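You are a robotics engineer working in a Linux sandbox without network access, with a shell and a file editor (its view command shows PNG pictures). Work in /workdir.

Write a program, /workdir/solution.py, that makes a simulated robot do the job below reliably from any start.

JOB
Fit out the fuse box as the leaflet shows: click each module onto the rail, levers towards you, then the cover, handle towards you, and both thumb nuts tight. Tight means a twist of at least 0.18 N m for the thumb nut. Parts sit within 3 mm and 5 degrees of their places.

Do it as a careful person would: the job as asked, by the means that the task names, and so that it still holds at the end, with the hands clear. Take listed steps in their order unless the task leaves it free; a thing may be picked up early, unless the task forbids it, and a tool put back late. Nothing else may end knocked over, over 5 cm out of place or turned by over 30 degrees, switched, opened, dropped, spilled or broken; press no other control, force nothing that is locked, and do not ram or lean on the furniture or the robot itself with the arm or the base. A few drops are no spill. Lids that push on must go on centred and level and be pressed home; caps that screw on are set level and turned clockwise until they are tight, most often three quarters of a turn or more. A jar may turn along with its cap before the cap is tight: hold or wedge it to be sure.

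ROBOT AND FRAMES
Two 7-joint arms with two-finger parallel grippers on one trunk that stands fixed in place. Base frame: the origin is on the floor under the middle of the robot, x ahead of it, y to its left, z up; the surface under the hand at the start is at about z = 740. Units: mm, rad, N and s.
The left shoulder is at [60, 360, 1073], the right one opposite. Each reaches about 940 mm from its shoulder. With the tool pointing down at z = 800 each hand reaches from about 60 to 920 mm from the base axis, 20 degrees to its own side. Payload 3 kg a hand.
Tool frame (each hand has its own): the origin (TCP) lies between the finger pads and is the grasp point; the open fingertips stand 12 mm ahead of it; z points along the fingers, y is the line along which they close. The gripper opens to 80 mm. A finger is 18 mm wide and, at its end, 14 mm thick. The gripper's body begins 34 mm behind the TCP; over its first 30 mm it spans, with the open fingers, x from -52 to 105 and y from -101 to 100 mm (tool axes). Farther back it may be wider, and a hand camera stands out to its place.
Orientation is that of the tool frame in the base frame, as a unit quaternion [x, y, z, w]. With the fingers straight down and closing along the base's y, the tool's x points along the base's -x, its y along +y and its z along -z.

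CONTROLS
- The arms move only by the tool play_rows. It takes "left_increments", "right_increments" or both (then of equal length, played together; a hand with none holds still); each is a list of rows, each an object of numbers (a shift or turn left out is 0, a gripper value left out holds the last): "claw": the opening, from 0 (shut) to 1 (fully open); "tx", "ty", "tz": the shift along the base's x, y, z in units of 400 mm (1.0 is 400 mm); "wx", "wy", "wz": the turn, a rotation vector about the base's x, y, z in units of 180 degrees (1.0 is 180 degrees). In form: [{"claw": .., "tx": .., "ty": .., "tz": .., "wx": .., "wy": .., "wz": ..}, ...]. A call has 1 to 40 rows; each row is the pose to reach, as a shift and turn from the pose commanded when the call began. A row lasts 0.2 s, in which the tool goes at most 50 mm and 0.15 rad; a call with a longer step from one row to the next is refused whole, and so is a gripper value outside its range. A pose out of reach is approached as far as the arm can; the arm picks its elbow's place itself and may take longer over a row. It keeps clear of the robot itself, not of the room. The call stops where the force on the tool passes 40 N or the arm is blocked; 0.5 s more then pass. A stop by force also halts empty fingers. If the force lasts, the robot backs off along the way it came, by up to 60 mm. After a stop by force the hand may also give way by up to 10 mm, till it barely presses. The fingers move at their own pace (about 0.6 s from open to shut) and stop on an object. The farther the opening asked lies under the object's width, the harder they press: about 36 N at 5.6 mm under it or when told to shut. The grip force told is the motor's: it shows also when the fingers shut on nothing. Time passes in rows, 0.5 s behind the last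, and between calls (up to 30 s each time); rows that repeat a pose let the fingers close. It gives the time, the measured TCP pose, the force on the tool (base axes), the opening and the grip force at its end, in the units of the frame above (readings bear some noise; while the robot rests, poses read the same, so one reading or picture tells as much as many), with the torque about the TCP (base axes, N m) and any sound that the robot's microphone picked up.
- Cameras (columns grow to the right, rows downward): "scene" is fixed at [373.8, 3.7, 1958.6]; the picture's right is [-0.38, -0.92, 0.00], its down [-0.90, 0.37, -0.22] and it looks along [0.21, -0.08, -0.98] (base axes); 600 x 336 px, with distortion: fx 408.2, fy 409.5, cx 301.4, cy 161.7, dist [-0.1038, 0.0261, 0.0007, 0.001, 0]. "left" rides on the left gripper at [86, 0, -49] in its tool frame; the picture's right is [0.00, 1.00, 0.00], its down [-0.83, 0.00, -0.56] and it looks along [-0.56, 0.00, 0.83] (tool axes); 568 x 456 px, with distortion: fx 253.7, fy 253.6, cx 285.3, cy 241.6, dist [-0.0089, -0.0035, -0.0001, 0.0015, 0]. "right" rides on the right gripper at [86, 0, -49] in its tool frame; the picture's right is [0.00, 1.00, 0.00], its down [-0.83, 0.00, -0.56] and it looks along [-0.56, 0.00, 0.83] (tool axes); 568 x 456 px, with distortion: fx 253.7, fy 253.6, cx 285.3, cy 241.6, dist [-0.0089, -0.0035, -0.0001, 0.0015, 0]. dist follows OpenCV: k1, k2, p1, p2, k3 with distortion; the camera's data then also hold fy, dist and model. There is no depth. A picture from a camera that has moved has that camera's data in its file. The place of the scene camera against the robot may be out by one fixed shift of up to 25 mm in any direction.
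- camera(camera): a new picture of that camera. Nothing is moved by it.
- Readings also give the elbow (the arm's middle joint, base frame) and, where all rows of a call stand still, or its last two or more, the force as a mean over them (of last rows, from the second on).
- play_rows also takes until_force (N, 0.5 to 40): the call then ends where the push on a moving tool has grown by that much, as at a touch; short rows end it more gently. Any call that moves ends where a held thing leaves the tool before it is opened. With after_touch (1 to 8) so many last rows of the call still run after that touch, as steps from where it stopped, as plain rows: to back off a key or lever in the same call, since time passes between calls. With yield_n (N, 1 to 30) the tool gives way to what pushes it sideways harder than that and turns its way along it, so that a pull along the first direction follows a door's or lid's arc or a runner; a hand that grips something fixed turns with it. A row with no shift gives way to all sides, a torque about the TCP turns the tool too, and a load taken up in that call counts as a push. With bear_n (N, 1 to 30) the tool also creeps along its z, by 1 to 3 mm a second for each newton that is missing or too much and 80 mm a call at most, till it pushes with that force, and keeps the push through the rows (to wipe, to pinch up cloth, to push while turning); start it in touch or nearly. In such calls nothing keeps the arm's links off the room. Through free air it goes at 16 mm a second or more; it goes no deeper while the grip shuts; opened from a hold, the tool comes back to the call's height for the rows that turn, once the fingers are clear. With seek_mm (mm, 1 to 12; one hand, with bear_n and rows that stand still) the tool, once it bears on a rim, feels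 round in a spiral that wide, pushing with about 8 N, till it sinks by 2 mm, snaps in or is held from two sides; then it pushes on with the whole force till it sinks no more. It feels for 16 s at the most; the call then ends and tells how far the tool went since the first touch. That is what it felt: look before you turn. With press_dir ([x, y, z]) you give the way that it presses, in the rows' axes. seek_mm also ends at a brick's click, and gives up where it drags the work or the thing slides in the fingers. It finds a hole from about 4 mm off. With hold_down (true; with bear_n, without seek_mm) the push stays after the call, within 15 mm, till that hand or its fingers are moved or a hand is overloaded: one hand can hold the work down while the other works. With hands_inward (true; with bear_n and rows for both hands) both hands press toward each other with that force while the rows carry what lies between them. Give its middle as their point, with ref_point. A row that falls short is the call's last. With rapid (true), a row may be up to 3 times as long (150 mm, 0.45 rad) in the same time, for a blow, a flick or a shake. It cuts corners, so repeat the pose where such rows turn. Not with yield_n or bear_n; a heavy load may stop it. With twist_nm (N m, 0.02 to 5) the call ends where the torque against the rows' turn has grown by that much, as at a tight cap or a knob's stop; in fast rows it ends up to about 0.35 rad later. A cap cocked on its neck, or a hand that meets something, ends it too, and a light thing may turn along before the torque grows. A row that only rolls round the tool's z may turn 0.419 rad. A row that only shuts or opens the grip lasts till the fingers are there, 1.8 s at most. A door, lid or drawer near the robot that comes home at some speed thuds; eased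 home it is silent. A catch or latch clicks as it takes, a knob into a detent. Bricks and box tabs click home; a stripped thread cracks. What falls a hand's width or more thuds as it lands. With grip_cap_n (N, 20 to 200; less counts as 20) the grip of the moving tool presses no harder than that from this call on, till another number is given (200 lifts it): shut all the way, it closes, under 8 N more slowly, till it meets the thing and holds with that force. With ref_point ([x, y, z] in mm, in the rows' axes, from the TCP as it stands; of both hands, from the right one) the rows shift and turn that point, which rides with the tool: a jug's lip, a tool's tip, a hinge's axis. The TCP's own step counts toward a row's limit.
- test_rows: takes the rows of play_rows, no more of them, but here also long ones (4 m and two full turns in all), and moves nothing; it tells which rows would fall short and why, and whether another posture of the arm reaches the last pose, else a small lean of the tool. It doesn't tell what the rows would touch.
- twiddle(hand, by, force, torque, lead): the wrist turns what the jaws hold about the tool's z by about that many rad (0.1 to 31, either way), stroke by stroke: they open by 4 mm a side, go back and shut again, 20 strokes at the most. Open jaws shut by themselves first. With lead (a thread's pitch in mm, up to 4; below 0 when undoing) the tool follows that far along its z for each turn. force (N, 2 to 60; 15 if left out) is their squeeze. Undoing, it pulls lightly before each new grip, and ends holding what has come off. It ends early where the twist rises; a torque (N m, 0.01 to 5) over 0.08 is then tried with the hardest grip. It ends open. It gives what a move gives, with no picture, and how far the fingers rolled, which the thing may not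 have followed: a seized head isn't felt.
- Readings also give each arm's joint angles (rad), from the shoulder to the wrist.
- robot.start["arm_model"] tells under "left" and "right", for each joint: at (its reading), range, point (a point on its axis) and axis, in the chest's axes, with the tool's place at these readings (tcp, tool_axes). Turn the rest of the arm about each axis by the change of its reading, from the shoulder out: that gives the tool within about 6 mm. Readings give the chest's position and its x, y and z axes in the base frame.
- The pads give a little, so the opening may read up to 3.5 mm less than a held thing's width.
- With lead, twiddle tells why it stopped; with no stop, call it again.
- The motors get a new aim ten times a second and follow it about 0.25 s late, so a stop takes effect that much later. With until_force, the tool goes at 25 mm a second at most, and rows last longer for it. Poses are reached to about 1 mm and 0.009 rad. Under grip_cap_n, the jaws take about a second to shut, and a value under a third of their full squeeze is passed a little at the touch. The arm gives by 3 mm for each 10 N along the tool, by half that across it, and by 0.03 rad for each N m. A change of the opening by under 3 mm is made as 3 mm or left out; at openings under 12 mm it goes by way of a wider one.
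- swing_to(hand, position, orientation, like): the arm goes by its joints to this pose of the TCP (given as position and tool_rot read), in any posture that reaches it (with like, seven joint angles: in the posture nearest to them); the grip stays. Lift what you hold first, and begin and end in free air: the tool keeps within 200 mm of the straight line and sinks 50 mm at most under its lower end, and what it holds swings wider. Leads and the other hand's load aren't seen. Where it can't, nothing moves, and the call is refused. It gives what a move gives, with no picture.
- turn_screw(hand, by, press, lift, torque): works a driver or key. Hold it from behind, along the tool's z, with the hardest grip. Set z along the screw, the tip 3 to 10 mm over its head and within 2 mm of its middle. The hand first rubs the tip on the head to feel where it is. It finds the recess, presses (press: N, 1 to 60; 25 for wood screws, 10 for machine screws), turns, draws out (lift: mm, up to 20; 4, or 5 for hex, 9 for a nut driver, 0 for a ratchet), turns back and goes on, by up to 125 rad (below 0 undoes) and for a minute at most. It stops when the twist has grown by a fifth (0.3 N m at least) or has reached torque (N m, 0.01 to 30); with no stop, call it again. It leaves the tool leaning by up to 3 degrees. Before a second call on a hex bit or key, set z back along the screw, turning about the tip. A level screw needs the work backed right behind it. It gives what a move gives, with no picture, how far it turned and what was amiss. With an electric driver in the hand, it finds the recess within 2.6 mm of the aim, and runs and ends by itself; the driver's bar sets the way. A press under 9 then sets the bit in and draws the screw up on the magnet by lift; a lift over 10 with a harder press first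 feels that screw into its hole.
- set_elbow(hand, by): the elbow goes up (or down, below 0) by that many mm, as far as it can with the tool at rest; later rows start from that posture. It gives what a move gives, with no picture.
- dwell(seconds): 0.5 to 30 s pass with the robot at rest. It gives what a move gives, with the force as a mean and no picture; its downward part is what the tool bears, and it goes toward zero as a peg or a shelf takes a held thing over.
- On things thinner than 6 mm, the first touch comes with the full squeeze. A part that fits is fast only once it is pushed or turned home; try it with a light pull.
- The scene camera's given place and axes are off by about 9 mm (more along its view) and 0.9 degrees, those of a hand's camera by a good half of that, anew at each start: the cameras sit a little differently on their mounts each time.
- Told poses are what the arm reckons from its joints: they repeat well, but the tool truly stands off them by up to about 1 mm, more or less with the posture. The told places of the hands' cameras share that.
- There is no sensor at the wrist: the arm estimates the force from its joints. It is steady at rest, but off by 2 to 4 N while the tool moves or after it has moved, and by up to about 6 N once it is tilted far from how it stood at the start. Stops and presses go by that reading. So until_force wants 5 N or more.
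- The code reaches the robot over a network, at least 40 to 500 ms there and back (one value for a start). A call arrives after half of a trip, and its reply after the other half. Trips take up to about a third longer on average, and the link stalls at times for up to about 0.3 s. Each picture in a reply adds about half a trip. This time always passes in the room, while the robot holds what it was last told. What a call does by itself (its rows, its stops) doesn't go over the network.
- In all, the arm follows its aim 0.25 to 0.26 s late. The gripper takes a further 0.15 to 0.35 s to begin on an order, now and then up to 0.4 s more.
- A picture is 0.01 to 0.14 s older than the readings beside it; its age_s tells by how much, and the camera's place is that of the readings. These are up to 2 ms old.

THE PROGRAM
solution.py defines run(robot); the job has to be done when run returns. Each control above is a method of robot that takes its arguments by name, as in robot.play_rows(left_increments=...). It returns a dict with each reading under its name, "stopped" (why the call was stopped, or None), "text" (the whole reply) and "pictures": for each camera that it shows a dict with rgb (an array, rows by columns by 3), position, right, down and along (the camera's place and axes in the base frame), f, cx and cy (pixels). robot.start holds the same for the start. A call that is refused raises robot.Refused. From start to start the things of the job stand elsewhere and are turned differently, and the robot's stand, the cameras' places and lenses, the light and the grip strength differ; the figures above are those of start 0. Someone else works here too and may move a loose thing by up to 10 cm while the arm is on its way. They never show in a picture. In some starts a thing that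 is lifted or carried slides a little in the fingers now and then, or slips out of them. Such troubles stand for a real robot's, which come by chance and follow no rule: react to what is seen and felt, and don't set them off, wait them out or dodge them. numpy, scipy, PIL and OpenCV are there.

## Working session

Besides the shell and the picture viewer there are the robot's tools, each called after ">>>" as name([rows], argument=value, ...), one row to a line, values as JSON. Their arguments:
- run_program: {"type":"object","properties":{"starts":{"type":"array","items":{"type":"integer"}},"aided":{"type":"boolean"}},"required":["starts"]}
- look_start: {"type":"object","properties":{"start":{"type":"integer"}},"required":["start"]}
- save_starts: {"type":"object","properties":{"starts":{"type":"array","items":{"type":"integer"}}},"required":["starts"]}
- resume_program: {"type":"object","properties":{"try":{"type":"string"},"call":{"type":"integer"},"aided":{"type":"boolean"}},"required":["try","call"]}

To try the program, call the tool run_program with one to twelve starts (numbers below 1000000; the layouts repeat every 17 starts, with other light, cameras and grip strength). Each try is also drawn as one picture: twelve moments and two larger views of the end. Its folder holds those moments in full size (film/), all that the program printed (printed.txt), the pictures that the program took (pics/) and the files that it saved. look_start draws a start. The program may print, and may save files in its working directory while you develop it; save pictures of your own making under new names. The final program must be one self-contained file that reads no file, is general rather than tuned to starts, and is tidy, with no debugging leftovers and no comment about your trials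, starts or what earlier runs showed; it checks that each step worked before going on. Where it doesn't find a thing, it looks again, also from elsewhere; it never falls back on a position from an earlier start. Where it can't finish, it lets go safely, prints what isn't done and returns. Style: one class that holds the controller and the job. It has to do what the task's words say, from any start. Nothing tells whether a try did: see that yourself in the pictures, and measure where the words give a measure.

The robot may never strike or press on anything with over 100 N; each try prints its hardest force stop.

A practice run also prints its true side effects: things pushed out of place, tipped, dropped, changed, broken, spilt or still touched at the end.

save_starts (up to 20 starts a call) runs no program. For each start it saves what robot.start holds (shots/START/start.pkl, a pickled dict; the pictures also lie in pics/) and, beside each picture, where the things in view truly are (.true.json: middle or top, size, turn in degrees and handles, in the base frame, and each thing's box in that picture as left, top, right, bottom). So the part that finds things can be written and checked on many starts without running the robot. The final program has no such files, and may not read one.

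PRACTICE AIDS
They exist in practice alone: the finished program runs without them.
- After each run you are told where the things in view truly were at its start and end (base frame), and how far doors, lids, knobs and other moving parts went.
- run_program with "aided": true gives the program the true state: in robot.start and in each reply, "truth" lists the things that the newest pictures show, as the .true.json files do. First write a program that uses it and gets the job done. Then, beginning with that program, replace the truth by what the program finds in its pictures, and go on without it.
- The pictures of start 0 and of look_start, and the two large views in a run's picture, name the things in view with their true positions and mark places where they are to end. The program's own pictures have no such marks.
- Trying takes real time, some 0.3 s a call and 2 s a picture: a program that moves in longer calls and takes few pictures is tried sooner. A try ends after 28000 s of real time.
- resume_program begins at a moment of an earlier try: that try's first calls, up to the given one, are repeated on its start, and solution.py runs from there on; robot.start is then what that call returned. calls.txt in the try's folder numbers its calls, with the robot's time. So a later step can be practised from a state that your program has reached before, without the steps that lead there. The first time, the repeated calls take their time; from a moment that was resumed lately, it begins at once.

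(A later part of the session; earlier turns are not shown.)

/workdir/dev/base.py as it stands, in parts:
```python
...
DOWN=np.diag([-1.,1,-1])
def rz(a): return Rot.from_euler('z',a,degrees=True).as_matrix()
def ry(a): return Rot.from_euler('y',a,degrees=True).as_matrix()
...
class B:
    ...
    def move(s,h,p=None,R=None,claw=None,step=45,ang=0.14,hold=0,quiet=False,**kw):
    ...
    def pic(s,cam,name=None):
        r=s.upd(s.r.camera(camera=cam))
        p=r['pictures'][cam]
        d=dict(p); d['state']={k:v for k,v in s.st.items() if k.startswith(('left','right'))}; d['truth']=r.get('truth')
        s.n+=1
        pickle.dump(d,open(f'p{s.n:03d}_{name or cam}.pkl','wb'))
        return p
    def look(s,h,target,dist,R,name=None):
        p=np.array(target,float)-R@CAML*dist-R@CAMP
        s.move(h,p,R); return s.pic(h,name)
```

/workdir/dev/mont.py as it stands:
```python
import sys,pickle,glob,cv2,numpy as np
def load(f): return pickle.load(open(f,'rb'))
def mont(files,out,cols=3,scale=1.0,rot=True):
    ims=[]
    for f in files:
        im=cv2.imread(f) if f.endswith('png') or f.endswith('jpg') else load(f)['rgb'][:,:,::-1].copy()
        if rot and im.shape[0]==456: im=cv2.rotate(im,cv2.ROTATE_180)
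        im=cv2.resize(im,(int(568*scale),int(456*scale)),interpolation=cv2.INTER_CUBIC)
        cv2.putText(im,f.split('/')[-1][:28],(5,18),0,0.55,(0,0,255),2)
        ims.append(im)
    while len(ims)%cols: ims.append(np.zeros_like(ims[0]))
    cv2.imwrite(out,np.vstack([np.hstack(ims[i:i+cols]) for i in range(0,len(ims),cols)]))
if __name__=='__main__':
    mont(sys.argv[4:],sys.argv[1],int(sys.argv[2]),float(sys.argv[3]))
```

View /tmp/a.png

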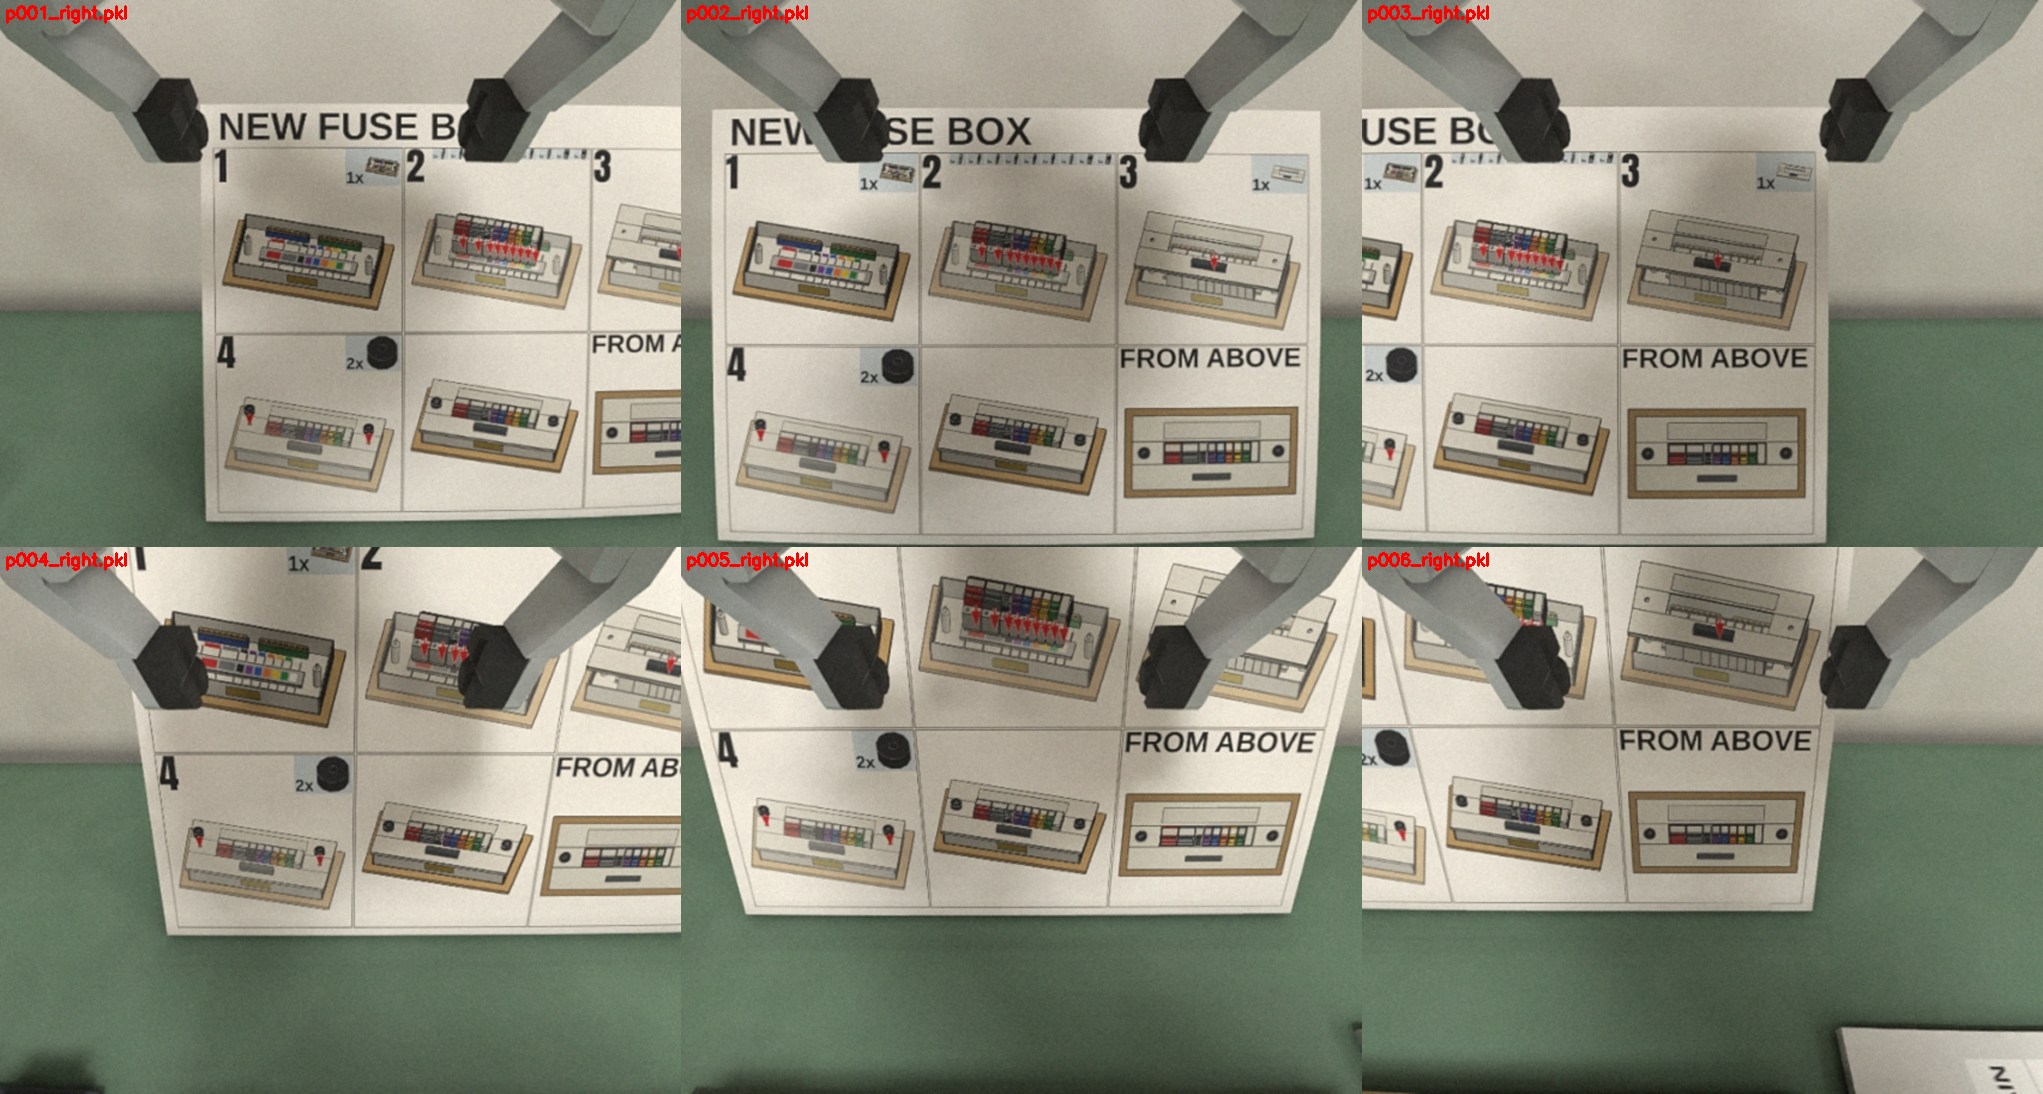

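View /tmp/b.png

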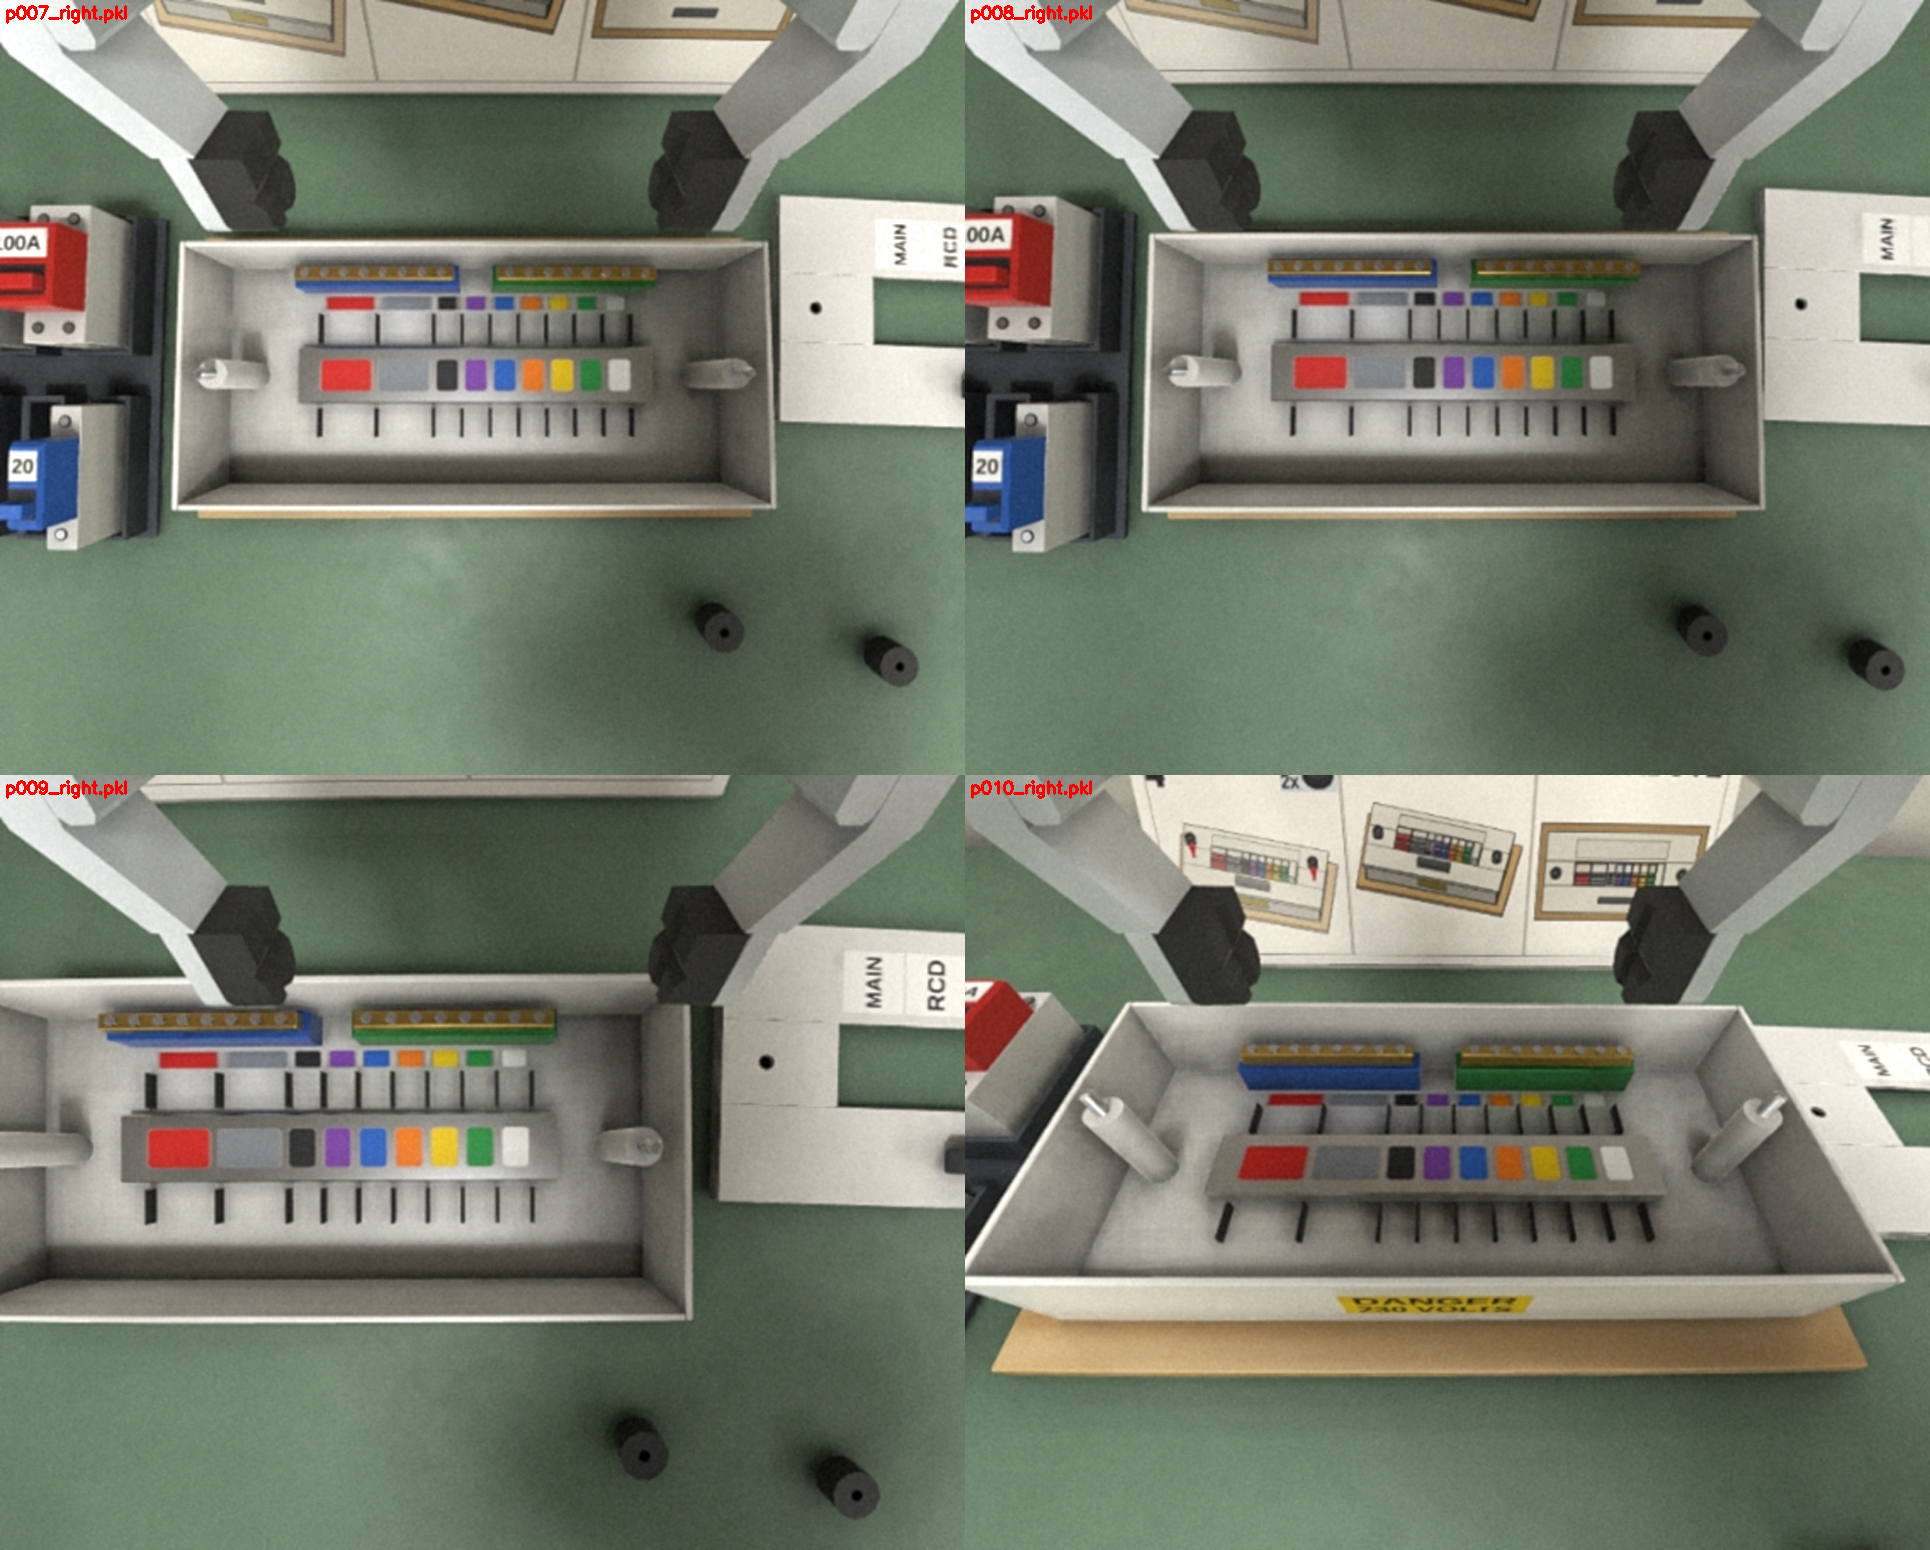

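View /tmp/c.png

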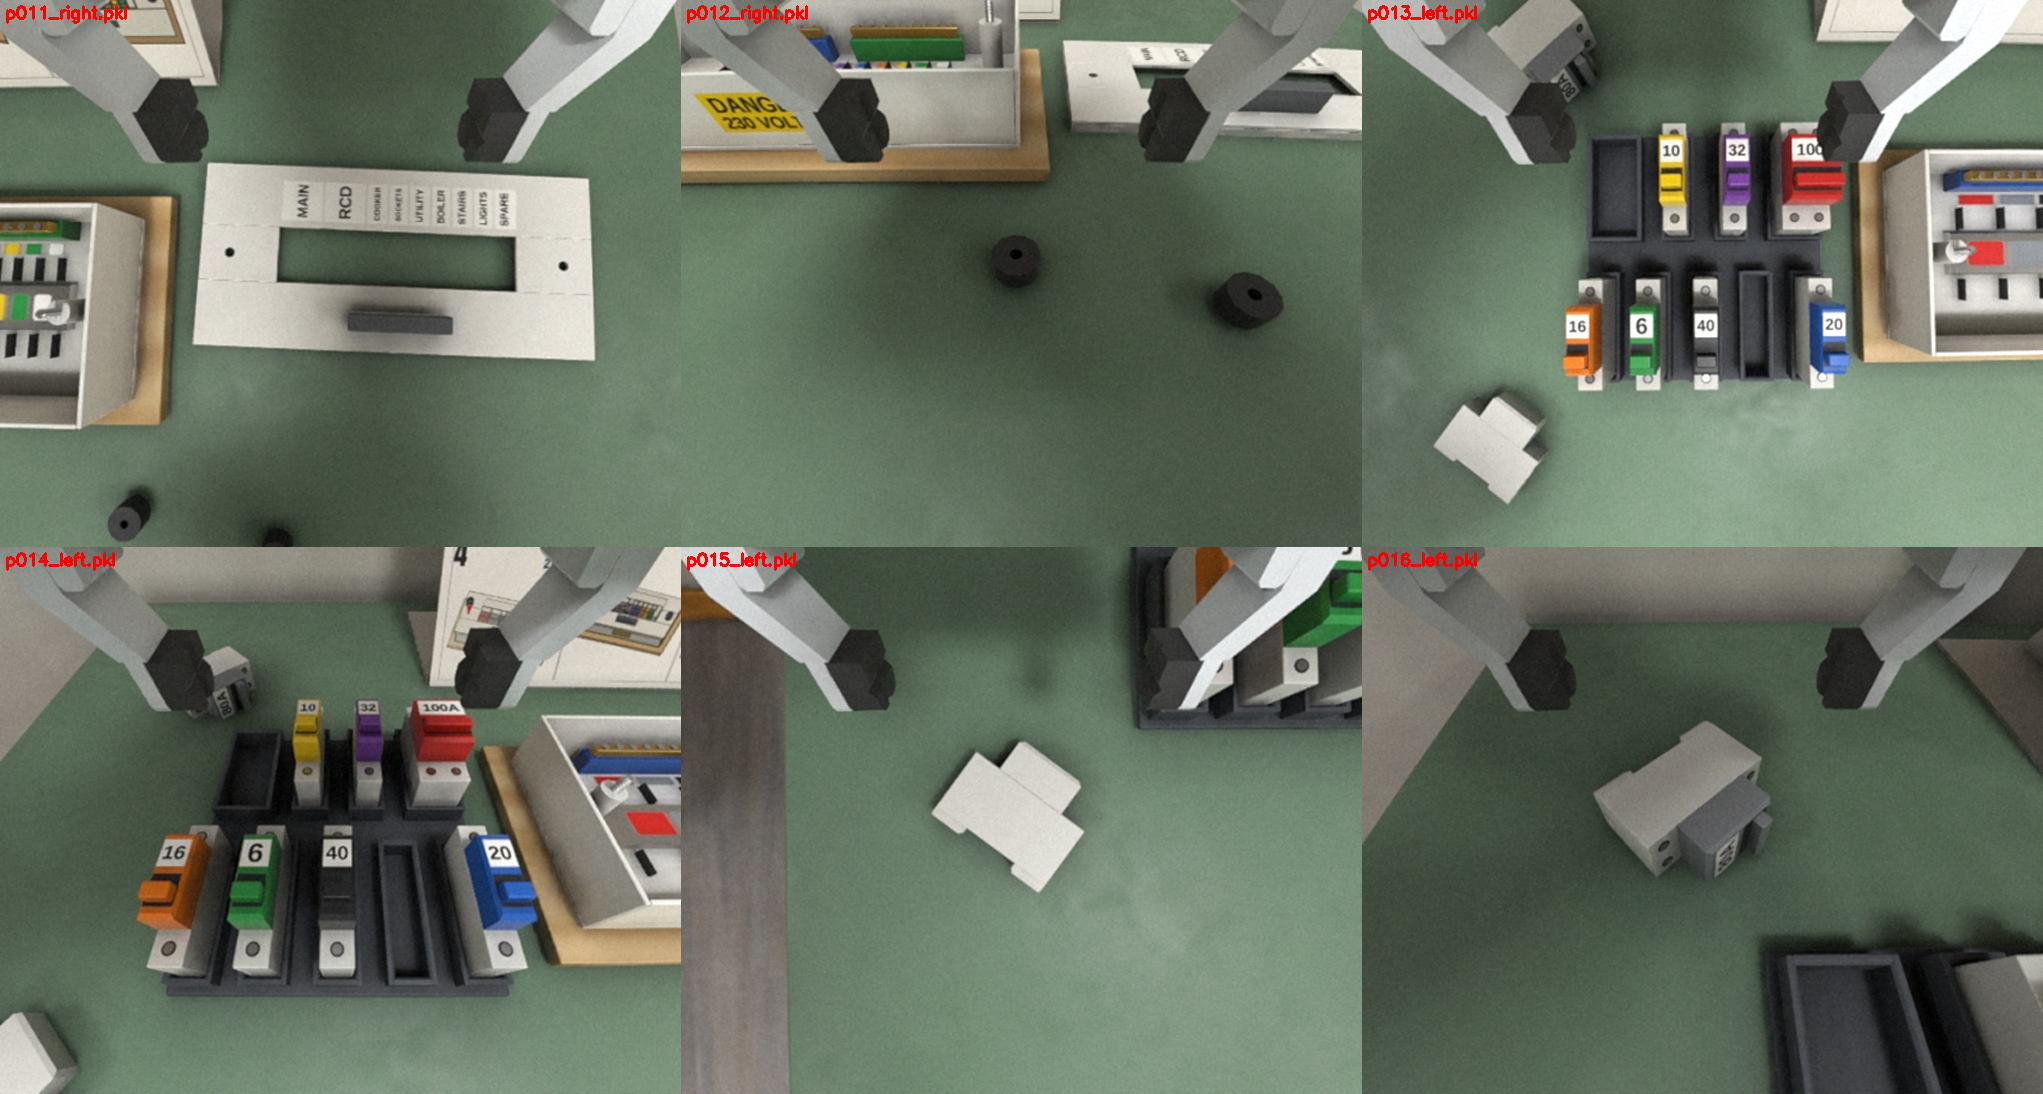

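```bash
cd /workdir; head -c 1500 runs/003_start0/printed.txt; echo; python3 - <<'E'
import pickle,glob,numpy as np
from scipy.spatial.transform import Rotation as Rot
np.set_printoptions(precision=4,suppress=True,linewidth=200)
for f in sorted(glob.glob('runs/003_start0/p*.pkl')):
    d=pickle.load(open(f,'rb')); h=f.split('_')[-1][:-4]; s=d['state']
    R=Rot.from_quat(s[h+'_tool_rot']).as_matrix(); p=np.array(s[h+'_position'])
    C=np.c_[d['right'],d['down'],d['along']]
    print(h,R.T@(d['position']-p), np.degrees(Rot.from_matrix(R.T@C).as_rotvec()), (R.T@C)[:,2], d['age_s'])
for i in range(17):
    s=pickle.load(open(f'shots/{i}/start.pkl','rb'))
    for h in ('left','right'):
        d=s['pictures'][h]
        R=Rot.from_quat(s[h+'_tool_rot']).as_matrix(); p=np.array(s[h+'_position'])
        C=np.c_[d['right'],d['down'],d['along']]
        print(i,h,R.T@(d['position']-p), np.degrees(Rot.from_matrix(R.T@C).as_rotvec()), d['f'],d['fy'],d['cx'],d['cy'],d['dist'])
E
```

```text
dict_keys(['stopped', 'text', 'time_s', 'left_position', 'left_tool_rot', 'left_force', 'left_moment', 'left_grip_width', 'left_finger_force', 'left_joint angles', 'left_elbow', 'right_position', 'right_tool_rot', 'right_force', 'right_moment', 'right_grip_width', 'right_finger_force', 'right_joint angles', 'right_elbow', 'chest position', 'chest axes', 'truth', 'pictures', 'arm_model'])
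[{'name': 'fuse box case', 'centre': [675.0, -170.0, 779.0], 'size': [360.0, 184.0, 79.0], 'yaw': -90.0, 'tilt': 0, 'foot_top_z': [740.0, 819.0]}, {'name': 'fuse box cover', 'centre': [715.0, -539.0, 755.0], 'size': [329.0, 153.0, 30.0], 'yaw': -92.0, 'tilt': 0, 'foot_top_z': [740.0, 770.0]}, {'name': 'red isolator', 'centre': [733.0, 70.0, 784.0], 'size': [35.0, 80.0, 75.0], 'yaw': -90.0, 'tilt': 0, 'foot_top_z': [746.0, 822.0]}, {'name': 'grey trip switch', 'centre': [853.0, 278.0, 758.0], 'size': [35.0, 80.0, 75.0], 'yaw': 43.0, 'tilt': 90, 'foot_top_z': [740.0, 775.0]}, {'name': 'black breaker', 'centre': [617.0, 145.0, 784.0], 'size': [17.0, 80.0, 75.0], 'yaw': -90.0, 'tilt': 0, 'foot_top_z': [746.0, 822.0]}, {'name': 'purple breaker', 'centre': [733.0, 123.0, 784.0], 'size': [17.0, 80.0, 75.0], 'yaw': -90.0, 'tilt': 0, 'foot_top_z': [746.0, 822.0]}, {'name': 'blue breaker', 'centre': [617.0, 61.0, 784.0], 'size': [17.0, 80.0, 75.0], 'yaw': -90.0, 'tilt': 0, 'foot_top_z': [746.0, 822.0]}, {'name': 'orange breaker', 'centre': [617.0, 229.0, 784.0], 'size': [17.0, 80.0, 75.0], 'yaw': -90.0
right [ 86.4319   0.5164 -48.2397] [-26.6287 -26.861   87.0514] [-0.5613 -0.0023  0.8276] 0.028
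right [ 86.4836   0.7    -48.2952] [-26.7889 -26.9396  87.0297] [-0.5635 -0.0015  0.8261] 0.047
right [ 86.7509   0.6429 -48.6355] [-26.7633 -26.7588  87.1124] [-0.5616 -0.0001  0.8275] 0.042
right [ 86.3034   0.7    -48.2735] [-26.745  -26.8109  87.0299] [-0.5619 -0.0005  0.8271] 0.021
right [ 86.4015   0.66   -47.9629] [-26.686  -26.8043  87.016 ] [-0.5613 -0.0009  0.8275] 0.027
right [ 86.2988   0.318  -47.9161] [-26.7906 -26.7369  87.082 ] [-0.5616  0.0005  0.8273] 0.026
right [ 85.6492   1.077  -47.4862] [-26.7085 -26.9013  87.1607] [-0.5623 -0.0024  0.8269] 0.022
right [ 85.6679   0.4377 -48.2083] [-26.7056 -26.8703  87.1497] [-0.562  -0.0021  0.8271] 0.025
right [ 85.2512   0.7309 -47.8434] [-26.6762 -26.933   87.1247] [-0.5623 -0.003   0.8269] 0.04
right [ 86.107    0.2731 -47.8774] [-26.5985 -26.786   87.0472] [-0.5604 -0.0017  0.8283] 0.019
right [ 86.2595   0.5857 -47.8068] [-26.7334 -26.7423  87.0592] [-0.5612  0.0001  0.8276] 0.048
right [ 86.0008   0.328  -48.2   ] [-26.7333 -26.69    87.0576] [-0.5607  0.0006  0.828 ] 0.044
left [ 87.4833  -0.5403 -49.4174] [-26.772  -26.8232  87.1618] [-0.5622 -0.001   0.8271] 0.036
left [ 86.8024  -0.6813 -50.8442] [-26.608  -26.6817  87.1283] [-0.5595 -0.0009  0.8289] 0.016
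left [ 87.0625  -0.8371 -49.5571] [-26.8932 -26.5953  87.093 ] [-0.5613  0.0031  0.8276] 0.032
left [ 87.2989   0.1    -49.5512] [-26.8314 -26.9554  87.0101] [-0.5641 -0.0011  0.8258] 0.028
0 left [ 86.9  -0.8 -50.3] [-26.7323 -26.8505  87.0289] 253.7 253.6 285.3 241.6 [-0.0089 -0.0035 -0.0001  0.0015  0.    ]
0 right [ 86.0042   0.6    -47.9721] [-26.7478 -26.7666  87.0854] 253.7 253.6 285.3 241.6 [-0.0089 -0.0035 -0.0001  0.0015  0.    ]
1 left [ 86.9998   0.0263 -50.274 ] [-26.7028 -26.8234  87.0387] 253.7 253.6 285.3 241.6 [-0.0089 -0.0035 -0.0001  0.0015  0.    ]
1 right [ 86.1   1.1 -48.2] [-26.7341 -26.8379  87.1003] 253.7 253.6 285.3 241.6 [-0.0089 -0.0035 -0.0001  0.0015  0.    ]
2 left [ 85.5   0.5 -50.2] [-26.8209 -26.8729  87.0721] 253.7 253.6 285.3 241.6 [-0.0089 -0.0035 -0.0001  0.0015  0.    ]
2 right [ 85.8  -0.6 -48.2] [-26.8405 -26.8462  87.0359] 253.7 253.6 285.3 241.6 [-0.0089 -0.0035 -0.0001  0.0015  0.    ]
3 left [ 85.1008   0.3    -50.3299] [-26.8147 -26.8579  87.08  ] 253.7 253.6 285.3 241.6 [-0.0089 -0.0035 -0.0001  0.0015  0.    ]
3 right [ 86.1982  -0.9724 -48.1   ] [-26.7857 -26.8416  87.0231] 253.7 253.6 285.3 241.6 [-0.0089 -0.0035 -0.0001  0.0015  0.    ]
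4 left [ 85.9019   0.6278 -50.0316] [-26.8482 -26.7733  87.1933] 253.7 253.6 285.3 241.6 [-0.0089 -0.0035 -0.0001  0.0015  0.    ]
4 right [ 85.6  -0.2 -48.4] [-26.8034 -26.8654  87.1886] 253.7 253.6 285.3 241.6 [-0.0089 -0.0035 -0.0001  0.0015  0.    ]
5 left [ 87.    0.3 -50.3] [-26.7208 -26.7784  87.0417] 253.7 253.6 285.3 241.6 [-0.0089 -0.0035 -0.0001  0.0015  0.    ]
5 right [ 85.4   0.5 -48. ] [-26.7248 -26.7912  87.0751] 253.7 253.6 285.3 241.6 [-0.0089 -0.0035 -0.0001  0.0015  0.    ]
6 left [ 85.6004  -1.     -50.1289] [-26.8691 -26.8834  87.1155] 253.7 253.6 285.3 241.6 [-0.0089 -0.0035 -0.0001  0.0015  0.    ]
6 right [ 86.5  -0.2 -48.1] [-26.8229 -26.9093  87.0771] 253.7 253.6 285.3 241.6 [-0.0089 -0.0035 -0.0001  0.0015  0.    ]
7 left [ 85.298    1.0706 -50.4   ] [-26.8589 -26.8161  87.0814] 253.7 253.6 285.3 241.6 [-0.0089 -0.0035 -0.0001  0.0015  0.    ]
7 right [ 85.506   -0.9327 -48.1732] [-26.8064 -26.7531  87.045 ] 253.7 253.6 285.3 241.6 [-0.0089 -0.0035 -0.0001  0.0015  0.    ]
8 left [ 81.4   0.3 -44.1] [-26.7443 -26.7731  87.1248] 253.7 253.6 285.3 241.6 [-0.0089 -0.0035 -0.0001  0.0015  0.    ]
8 right [ 85.5  -0.3 -48.1] [-26.7872 -26.7872  87.1186] 253.7 253.6 285.3 241.6 [-0.0089 -0.0035 -0.0001  0.0015  0.    ]
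9 left [ 86.9  -0.2 -50.2] [-26.8251 -26.792   87.1388] 253.7 253.6 285.3 241.6 [-0.0089 -0.0035 -0.0001  0.0015  0.    ]
9 right [ 86.1   0.6 -48.3] [-26.8578 -26.7945  87.1192] 253.7 253.6 285.3 241.6 [-0.0089 -0.0035 -0.0001  0.0015  0.    ]
10 left [ 86.9     -0.701  -50.4987] [-26.826  -26.6662  87.0065] 253.7 253.6 285.3 241.6 [-0.0089 -0.0035 -0.0001  0.0015  0.    ]
10 right [ 86.3973   0.4273 -48.0273] [-26.834  -26.7763  86.9482] 253.7 253.6 285.3 241.6 [-0.0089 -0.0035 -0.0001  0.0015  0.    ]
11 left [ 86.5  -1.1 -50.6] [-26.7849 -26.8368  87.019 ] 253.7 253.6 285.3 241.6 [-0.0089 -0.0035 -0.0001  0.0015  0.    ]
11 right [ 86.6   0.4 -48. ] [-26.7637 -26.8199  87.0352] 253.7 253.6 285.3 241.6 [-0.0089 -0.0035 -0.0001  0.0015  0.    ]
12 left [ 86.3  -0.8 -50.3] [-26.8123 -26.7935  87.0513] 253.7 253.6 285.3 241.6 [-0.0089 -0.0035 -0.0001  0.0015  0.    ]
12 right [ 86.6975   0.6229 -48.0254] [-26.7955 -26.8223  87.0259] 253.7 253.6 285.3 241.6 [-0.0089 -0.0035 -0.0001  0.0015  0.    ]
13 left [ 84.8   0.3 -49.5] [-26.8084 -26.8416  87.1408] 253.7 253.6 285.3 241.6 [-0.0089 -0.0035 -0.0001  0.0015  0.    ]
13 right [ 86.0046  -0.5245 -48.371 ] [-26.8674 -26.7947  87.1784] 253.7 253.6 285.3 241.6 [-0.0089 -0.0035 -0.0001  0.0015  0.    ]
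14 left [ 86.1   0.8 -50.6] [-26.6649 -26.747   87.1244] 253.7 253.6 285.3 241.6 [-0.0089 -0.0035 -0.0001  0.0015  0.    ]
14 right [ 85.4   0.  -48.2] [-26.6921 -26.7627  87.0883] 253.7 253.6 285.3 241.6 [-0.0089 -0.0035 -0.0001  0.0015  0.    ]
15 left [ 85.8  -0.5 -49.6] [-26.909  -26.7707  87.0792] 253.7 253.6 285.3 241.6 [-0.0089 -0.0035 -0.0001  0.0015  0.    ]
15 right [ 86.4  -0.1 -48.2] [-26.9065 -26.7682  87.0798] 253.7 253.6 285.3 241.6 [-0.0089 -0.0035 -0.0001  0.0015  0.    ]
16 left [ 87.1004  -0.3    -50.1259] [-26.7737 -26.7609  86.9647] 253.7 253.6 285.3 241.6 [-0.0089 -0.0035 -0.0001  0.0015  0.    ]
16 right [ 85.999   0.572 -47.8  ] [-26.7293 -26.7741  87.0181] 253.7 253.6 285.3 241.6 [-0.0089 -0.0035 -0.0001  0.0015  0.    ]
```

View /workdir/runs/003_start0/film.png

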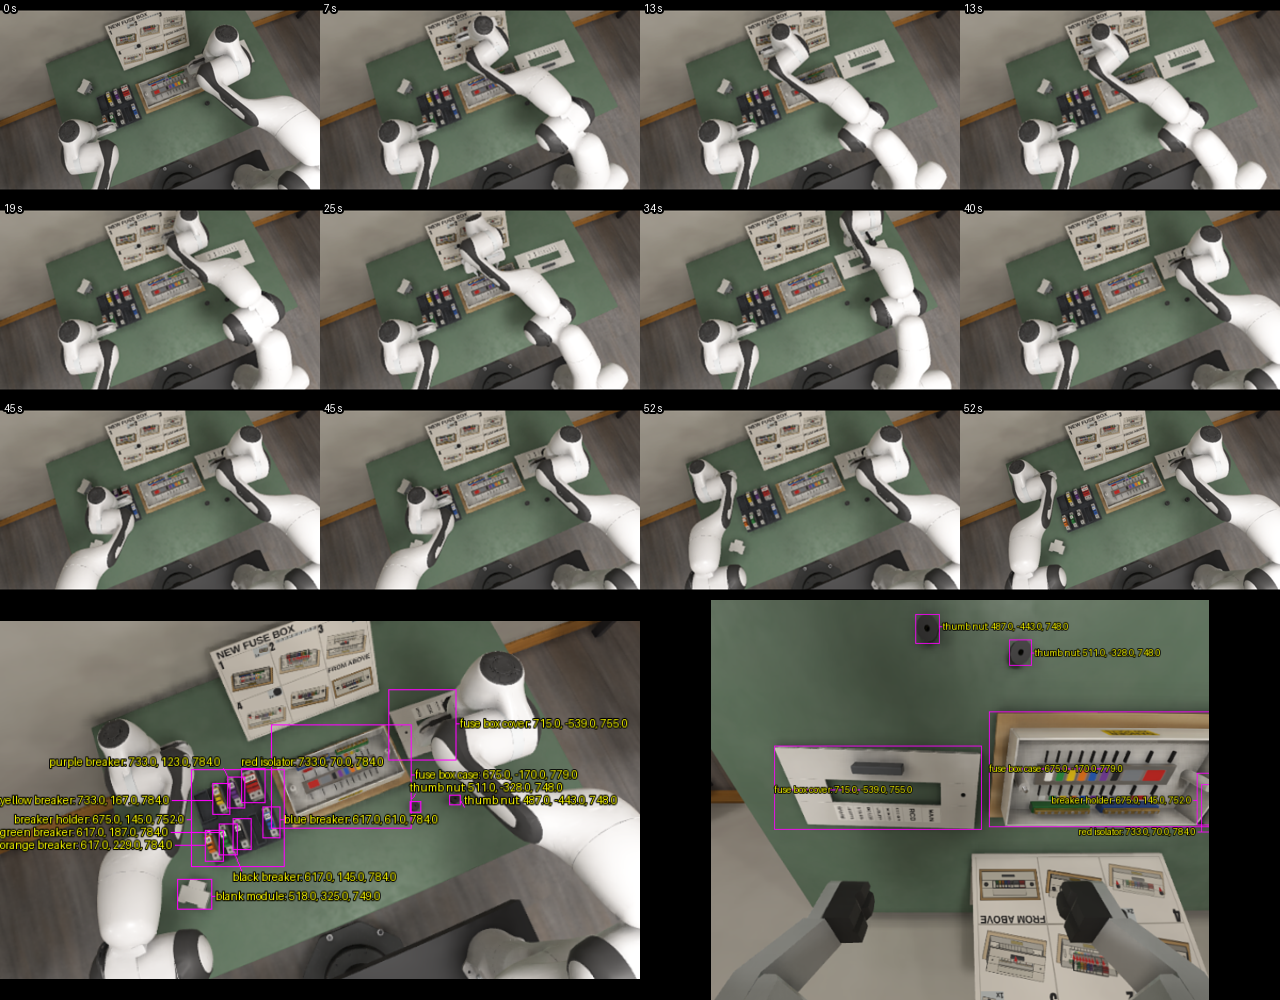

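```bash
cd /workdir; cat > dev/e2.py <<'E'
def run(robot):
    b=B(robot)
    b.extra=lambda r:[l[:150] for l in r['text'].split('\n') if not l.startswith(('left_','right_','chest','time_s','truth','left joints','right joints'))]
    T={t['name']:t for t in robot.start['truth']}
    c=np.array(T['fuse box case']['centre'])
    def orbit(h,c,views,name):
        for yaw,tilt,dist in views:
            b.look(h,c,dist,rz(yaw)@ry(tilt)@DOWN,name+'_'+h)
    b.move('left',[500,450,1050],DOWN)
    orbit('right',c,[(0,0,300),(0,20,200),(45,0,230),(90,0,210),(90,15,280),(0,0,200),(-45,0,230),(-90,0,210),(-90,10,280),(0,0,260)],'case')
    cv=np.array(T['fuse box cover']['centre'])
    orbit('right',cv,[(0,10,260),(-45,0,200),(-90,0,220),(0,0,170)],'cover')
    nuts=[t for t in robot.start['truth'] if t['name']=='thumb nut']
    orbit('right',np.array(nuts[0]['centre']),[(0,0,130),(0,30,170),(60,-20,130)],'nut')
    b.move('right',[500,-450,1050],DOWN)
    orbit('left',c+[0,60,0],[(0,0,300),(-45,0,230),(-90,0,210),(-90,15,280),(0,0,230)],'case')
    hd=np.array(T['breaker holder']['centre'])+[0,0,40]
    orbit('left',hd,[(0,0,230),(-45,0,230),(-90,0,230),(0,15,200),(45,0,230),(90,0,230),(0,0,260)],'holder')
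    for n in ('blank module','grey trip switch','red isolator'):
        t=T[n]
        if t['tilt']>45:
            p=np.array(t['centre'])
            b.move('left',[p[0]-30,p[1],950],DOWN)
            orbit('left',p,[(0,0,170),(60,0,170),(120,0,170),(0,10,200),(-60,0,170),(-90,0,170),(0,0,250)],n.split()[0])
    b.move('left',[550,200,1000],DOWN)
    b.move('right',[500,-150,1000],DOWN)
    b.move('right',[550,-100,1050],rz(90)@ry(-55)@DOWN); b.pic('right','hand')
    b.move('left',[550,200,1000],rz(90)@DOWN); b.pic('right','hand')
    b.move('left',[550,200,1000],rz(90)@DOWN,claw=45,hold=3); b.pic('right','hand'); b.pic('left','fing')
    b.move('left',[550,200,1000],DOWN); b.pic('right','hand')
    b.move('left',[550,200,1000],DOWN,claw=20,hold=3); b.pic('left','fing')
    b.move('left',[550,200,1000],DOWN,claw=0,hold=3); b.pic('left','fing')
E
cat dev/base.py dev/e2.py > solution.py
```

```text
(no output)
```

>>> run_program(starts=[7], aided=true)

```text
start 7: the program ran to its end; ended at 138 s after 120 calls; force stops 0; side effects: none; picture: runs/004_start7/film.png
truly, at the start (base frame, mm): fuse box case middle [639.0, -64.0, 779.0], turned -90.0 degrees; fuse box cover middle [748.0, -475.0, 755.0], turned 70.0 degrees; red isolator middle [838.0, 310.0, 758.0], turned -113.0 degrees; grey trip switch middle [670.0, 454.0, 758.0], turned -3.0 degrees; black breaker middle [582.0, 271.0, 784.0], turned -93.0 degrees; purple breaker middle [697.0, 244.0, 784.0], turned -93.0 degrees; blue breaker middle [579.0, 188.0, 784.0], turned -93.0 degrees; orange breaker middle [586.0, 355.0, 784.0], turned -93.0 degrees; yellow breaker middle [699.0, 288.0, 784.0], turned -93.0 degrees; green breaker middle [584.0, 313.0, 784.0], turned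 -93.0 degrees; blank module middle [413.0, 110.0, 749.0], turned -175.0 degrees; thumb nut middle [543.0, -306.0, 748.0], turned -75.0 degrees; thumb nut middle [468.0, -385.0, 748.0], turned 169.0 degrees; breaker holder middle [640.0, 269.0, 752.0], turned -93.0 degrees
truly, at the end (base frame, mm): fuse box case middle [639.0, -64.0, 779.0], turned -90.0 degrees; fuse box cover middle [748.0, -475.0, 755.0], turned 70.0 degrees; red isolator middle [838.0, 310.0, 758.0], turned -113.0 degrees; grey trip switch middle [670.0, 454.0, 758.0], turned -3.0 degrees; black breaker middle [582.0, 271.0, 784.0], turned -93.0 degrees; purple breaker middle [697.0, 244.0, 784.0], turned -93.0 degrees; blue breaker middle [579.0, 188.0, 784.0], turned -93.0 degrees; orange breaker middle [586.0, 355.0, 784.0], turned -93.0 degrees; yellow breaker middle [699.0, 288.0, 784.0], turned -93.0 degrees; green breaker middle [584.0, 313.0, 784.0], turned -93.0 degrees; blank module middle [413.0, 110.0, 749.0], turned -175.0 degrees; thumb nut middle [468.0, -385.0, 748.0], turned 169.0 degrees; breaker holder middle [640.0, 269.0, 752.0], turned -93.0 degrees; leaflet middle [933.0, -64.0, 873.0], turned -90.0 degrees
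 849.6] err [ 0.3 -0.5  0.1] [ 0.32 -0.16 -0.32] F [-0.6, -0.1, -0.3] M [0.09, -0.18, 0.06] w 79.9 0.0 stop None []
left -> [615.4 454.  915.7] err [-0.2  0.6 -0.6] [-0.23 -0.46  0.46] F [1.1, 1.7, -1.3] M [0.0, 0.29, -0.01] w 79.9 0.0 stop None []
left -> [808. 310. 950.] err [-0.1  0.2  0.2] [ 0.34  0.46 -0.34] F [-0.1, 1.3, -0.6] M [-0.3, -0.12, 0.05] w 79.9 0.0 stop None []
left -> [828.4 310.  849.6] err [0.3 0.2 0.8] [-0.57 -0.34  0.11] F [-0.2, -0.1, -0.7] M [0.07, 0.09, 0.04] w 79.9 0.0 stop None []
left -> [833.2 301.7 849.6] err [ 0.  -0.5 -0.3] [-0.27  0.24  0.  ] F [1.2, 1.8, -0.1] M [-0.29, 0.43, 0.03] w 79.9 0.0 stop None []
left -> [842.8 301.7 849.6] err [-0.6  0.3 -0.3] [0.17 0.3  0.1 ] F [0.0, 0.6, 0.2] M [-0.32, 0.04, 0.2] w 79.9 0.1 stop None []
left -> [832.1 310.  877.2] err [-1.  -0.1 -3.2] [ 0.98 -0.66 11.2 ] F [0.4, 1.5, 0.2] M [-0.16, 0.03, 0.09] w 79.9 0.0 stop None ['left hand out of reach, approached as far as the arm can: row 15 (row 15: the arm is stretched; short by 2.0 mm and 0.07 rad)']
left -> [833.2 318.3 849.6] err [-0.9 -0.2  0.7] [ 0.2  -0.11 -0.1 ] F [-0.4, 1.6, -0.6] M [0.0, -0.21, 0.19] w 79.9 0.2 stop None []
left -> [838.  319.6 849.6] err [ 0.2 -0.  -0.3] [ 0.24 -0.08 -0.16] F [0.0, 0.7, 0.3] M [0.01, -0.07, 0.14] w 79.9 0.1 stop None []
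left -> [783.4 310.  915.7] err [-0.2 -0.4 -0.2] [-0.23 -0.34  0.34] F [-0.2, 1.2, -0.4] M [-0.26, -0.16, -0.08] w 79.9 0.1 stop None []
left -> [ 550.  200. 1000.] err [-0.3 -0.1  0.4] [ 0.11 -0.23 -0.11] F [-0.1, 0.3, -0.1] M [0.22, 0.04, -0.04] w 79.9 0.1 stop None []
right -> [ 500. -150. 1000.] err [0.1 0.6 0.2] [0.11 0.23 0.  ] F [0.8, -1.7, 0.1] M [0.04, 0.09, 0.03] w 79.9 0.0 stop None []
right -> [ 550. -100. 1050.] err [-0.1 -0.6 -0.2] [ 0.02 -0.37  0.18] F [0.6, -0.6, 1.7] M [-0.29, 0.02, -0.1] w 79.9 0.0 stop None []
left -> [ 550.  200. 1000.] err [ 0.3 -0.3  0.1] [-0.08 -0.08  0.16] F [-0.3, 0.5, 0.5] M [-0.1, -0.09, 0.2] w 79.9 0.1 stop None []
left -> [ 550.  200. 1000.] err [-0.2  0.1 -0.1] [-0.08 -0.08  0.  ] F [0.8, 0.8, 0.7] M [-0.06, 0.03, 0.21] w 45.0 0.0 stop None []
left -> [ 550.  200. 1000.] err [0.  0.4 0.1] [ 0.11 -0.11 -0.34] F [0.6, 0.4, 1.1] M [-0.05, 0.24, -0.13] w 45.0 0.1 stop None []
left -> [ 550.  200. 1000.] err [0.  0.4 0.2] [ 0.11 -0.11  0.23] F [-0.3, -0.2, -0.1] M [0.09, 0.06, -0.1] w 20.0 0.1 stop None []
left -> [ 550.  200. 1000.] err [-0.4 -0.7 -0.7] [0.11 0.   0.23] F [-0.3, 1.1, -0.3] M [-0.14, -0.07, 0.04] w 0.0 35.2 stop None []
```

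```bash
cd /workdir; ls runs/004_start7/*.pkl | wc -l; grep -c reach runs/004_start7/printed.txt; python3 dev/mont.py /tmp/a.png 4 0.9 runs/004_start7/*hand.pkl runs/004_start7/*fing.pkl runs/004_start7/p016*; python3 - <<'E'
import pickle,glob,cv2,numpy as np
ims=[]
for f in sorted(glob.glob('runs/004_start7/*_left.pkl')):
    if any(k in f for k in ('blank','grey','red')):
        im=cv2.rotate(pickle.load(open(f,'rb'))['rgb'][:,:,::-1].copy(),cv2.ROTATE_180)
        im=im[214-90:214+90,282-90:282+90]
        ims.append(cv2.resize(im,None,fx=1.6,fy=1.6,interpolation=cv2.INTER_CUBIC))
cv2.imwrite('/tmp/b.png',np.vstack([np.hstack(ims[i*7:i*7+7]) for i in range(3)]))
E
```

```text
57
1
```

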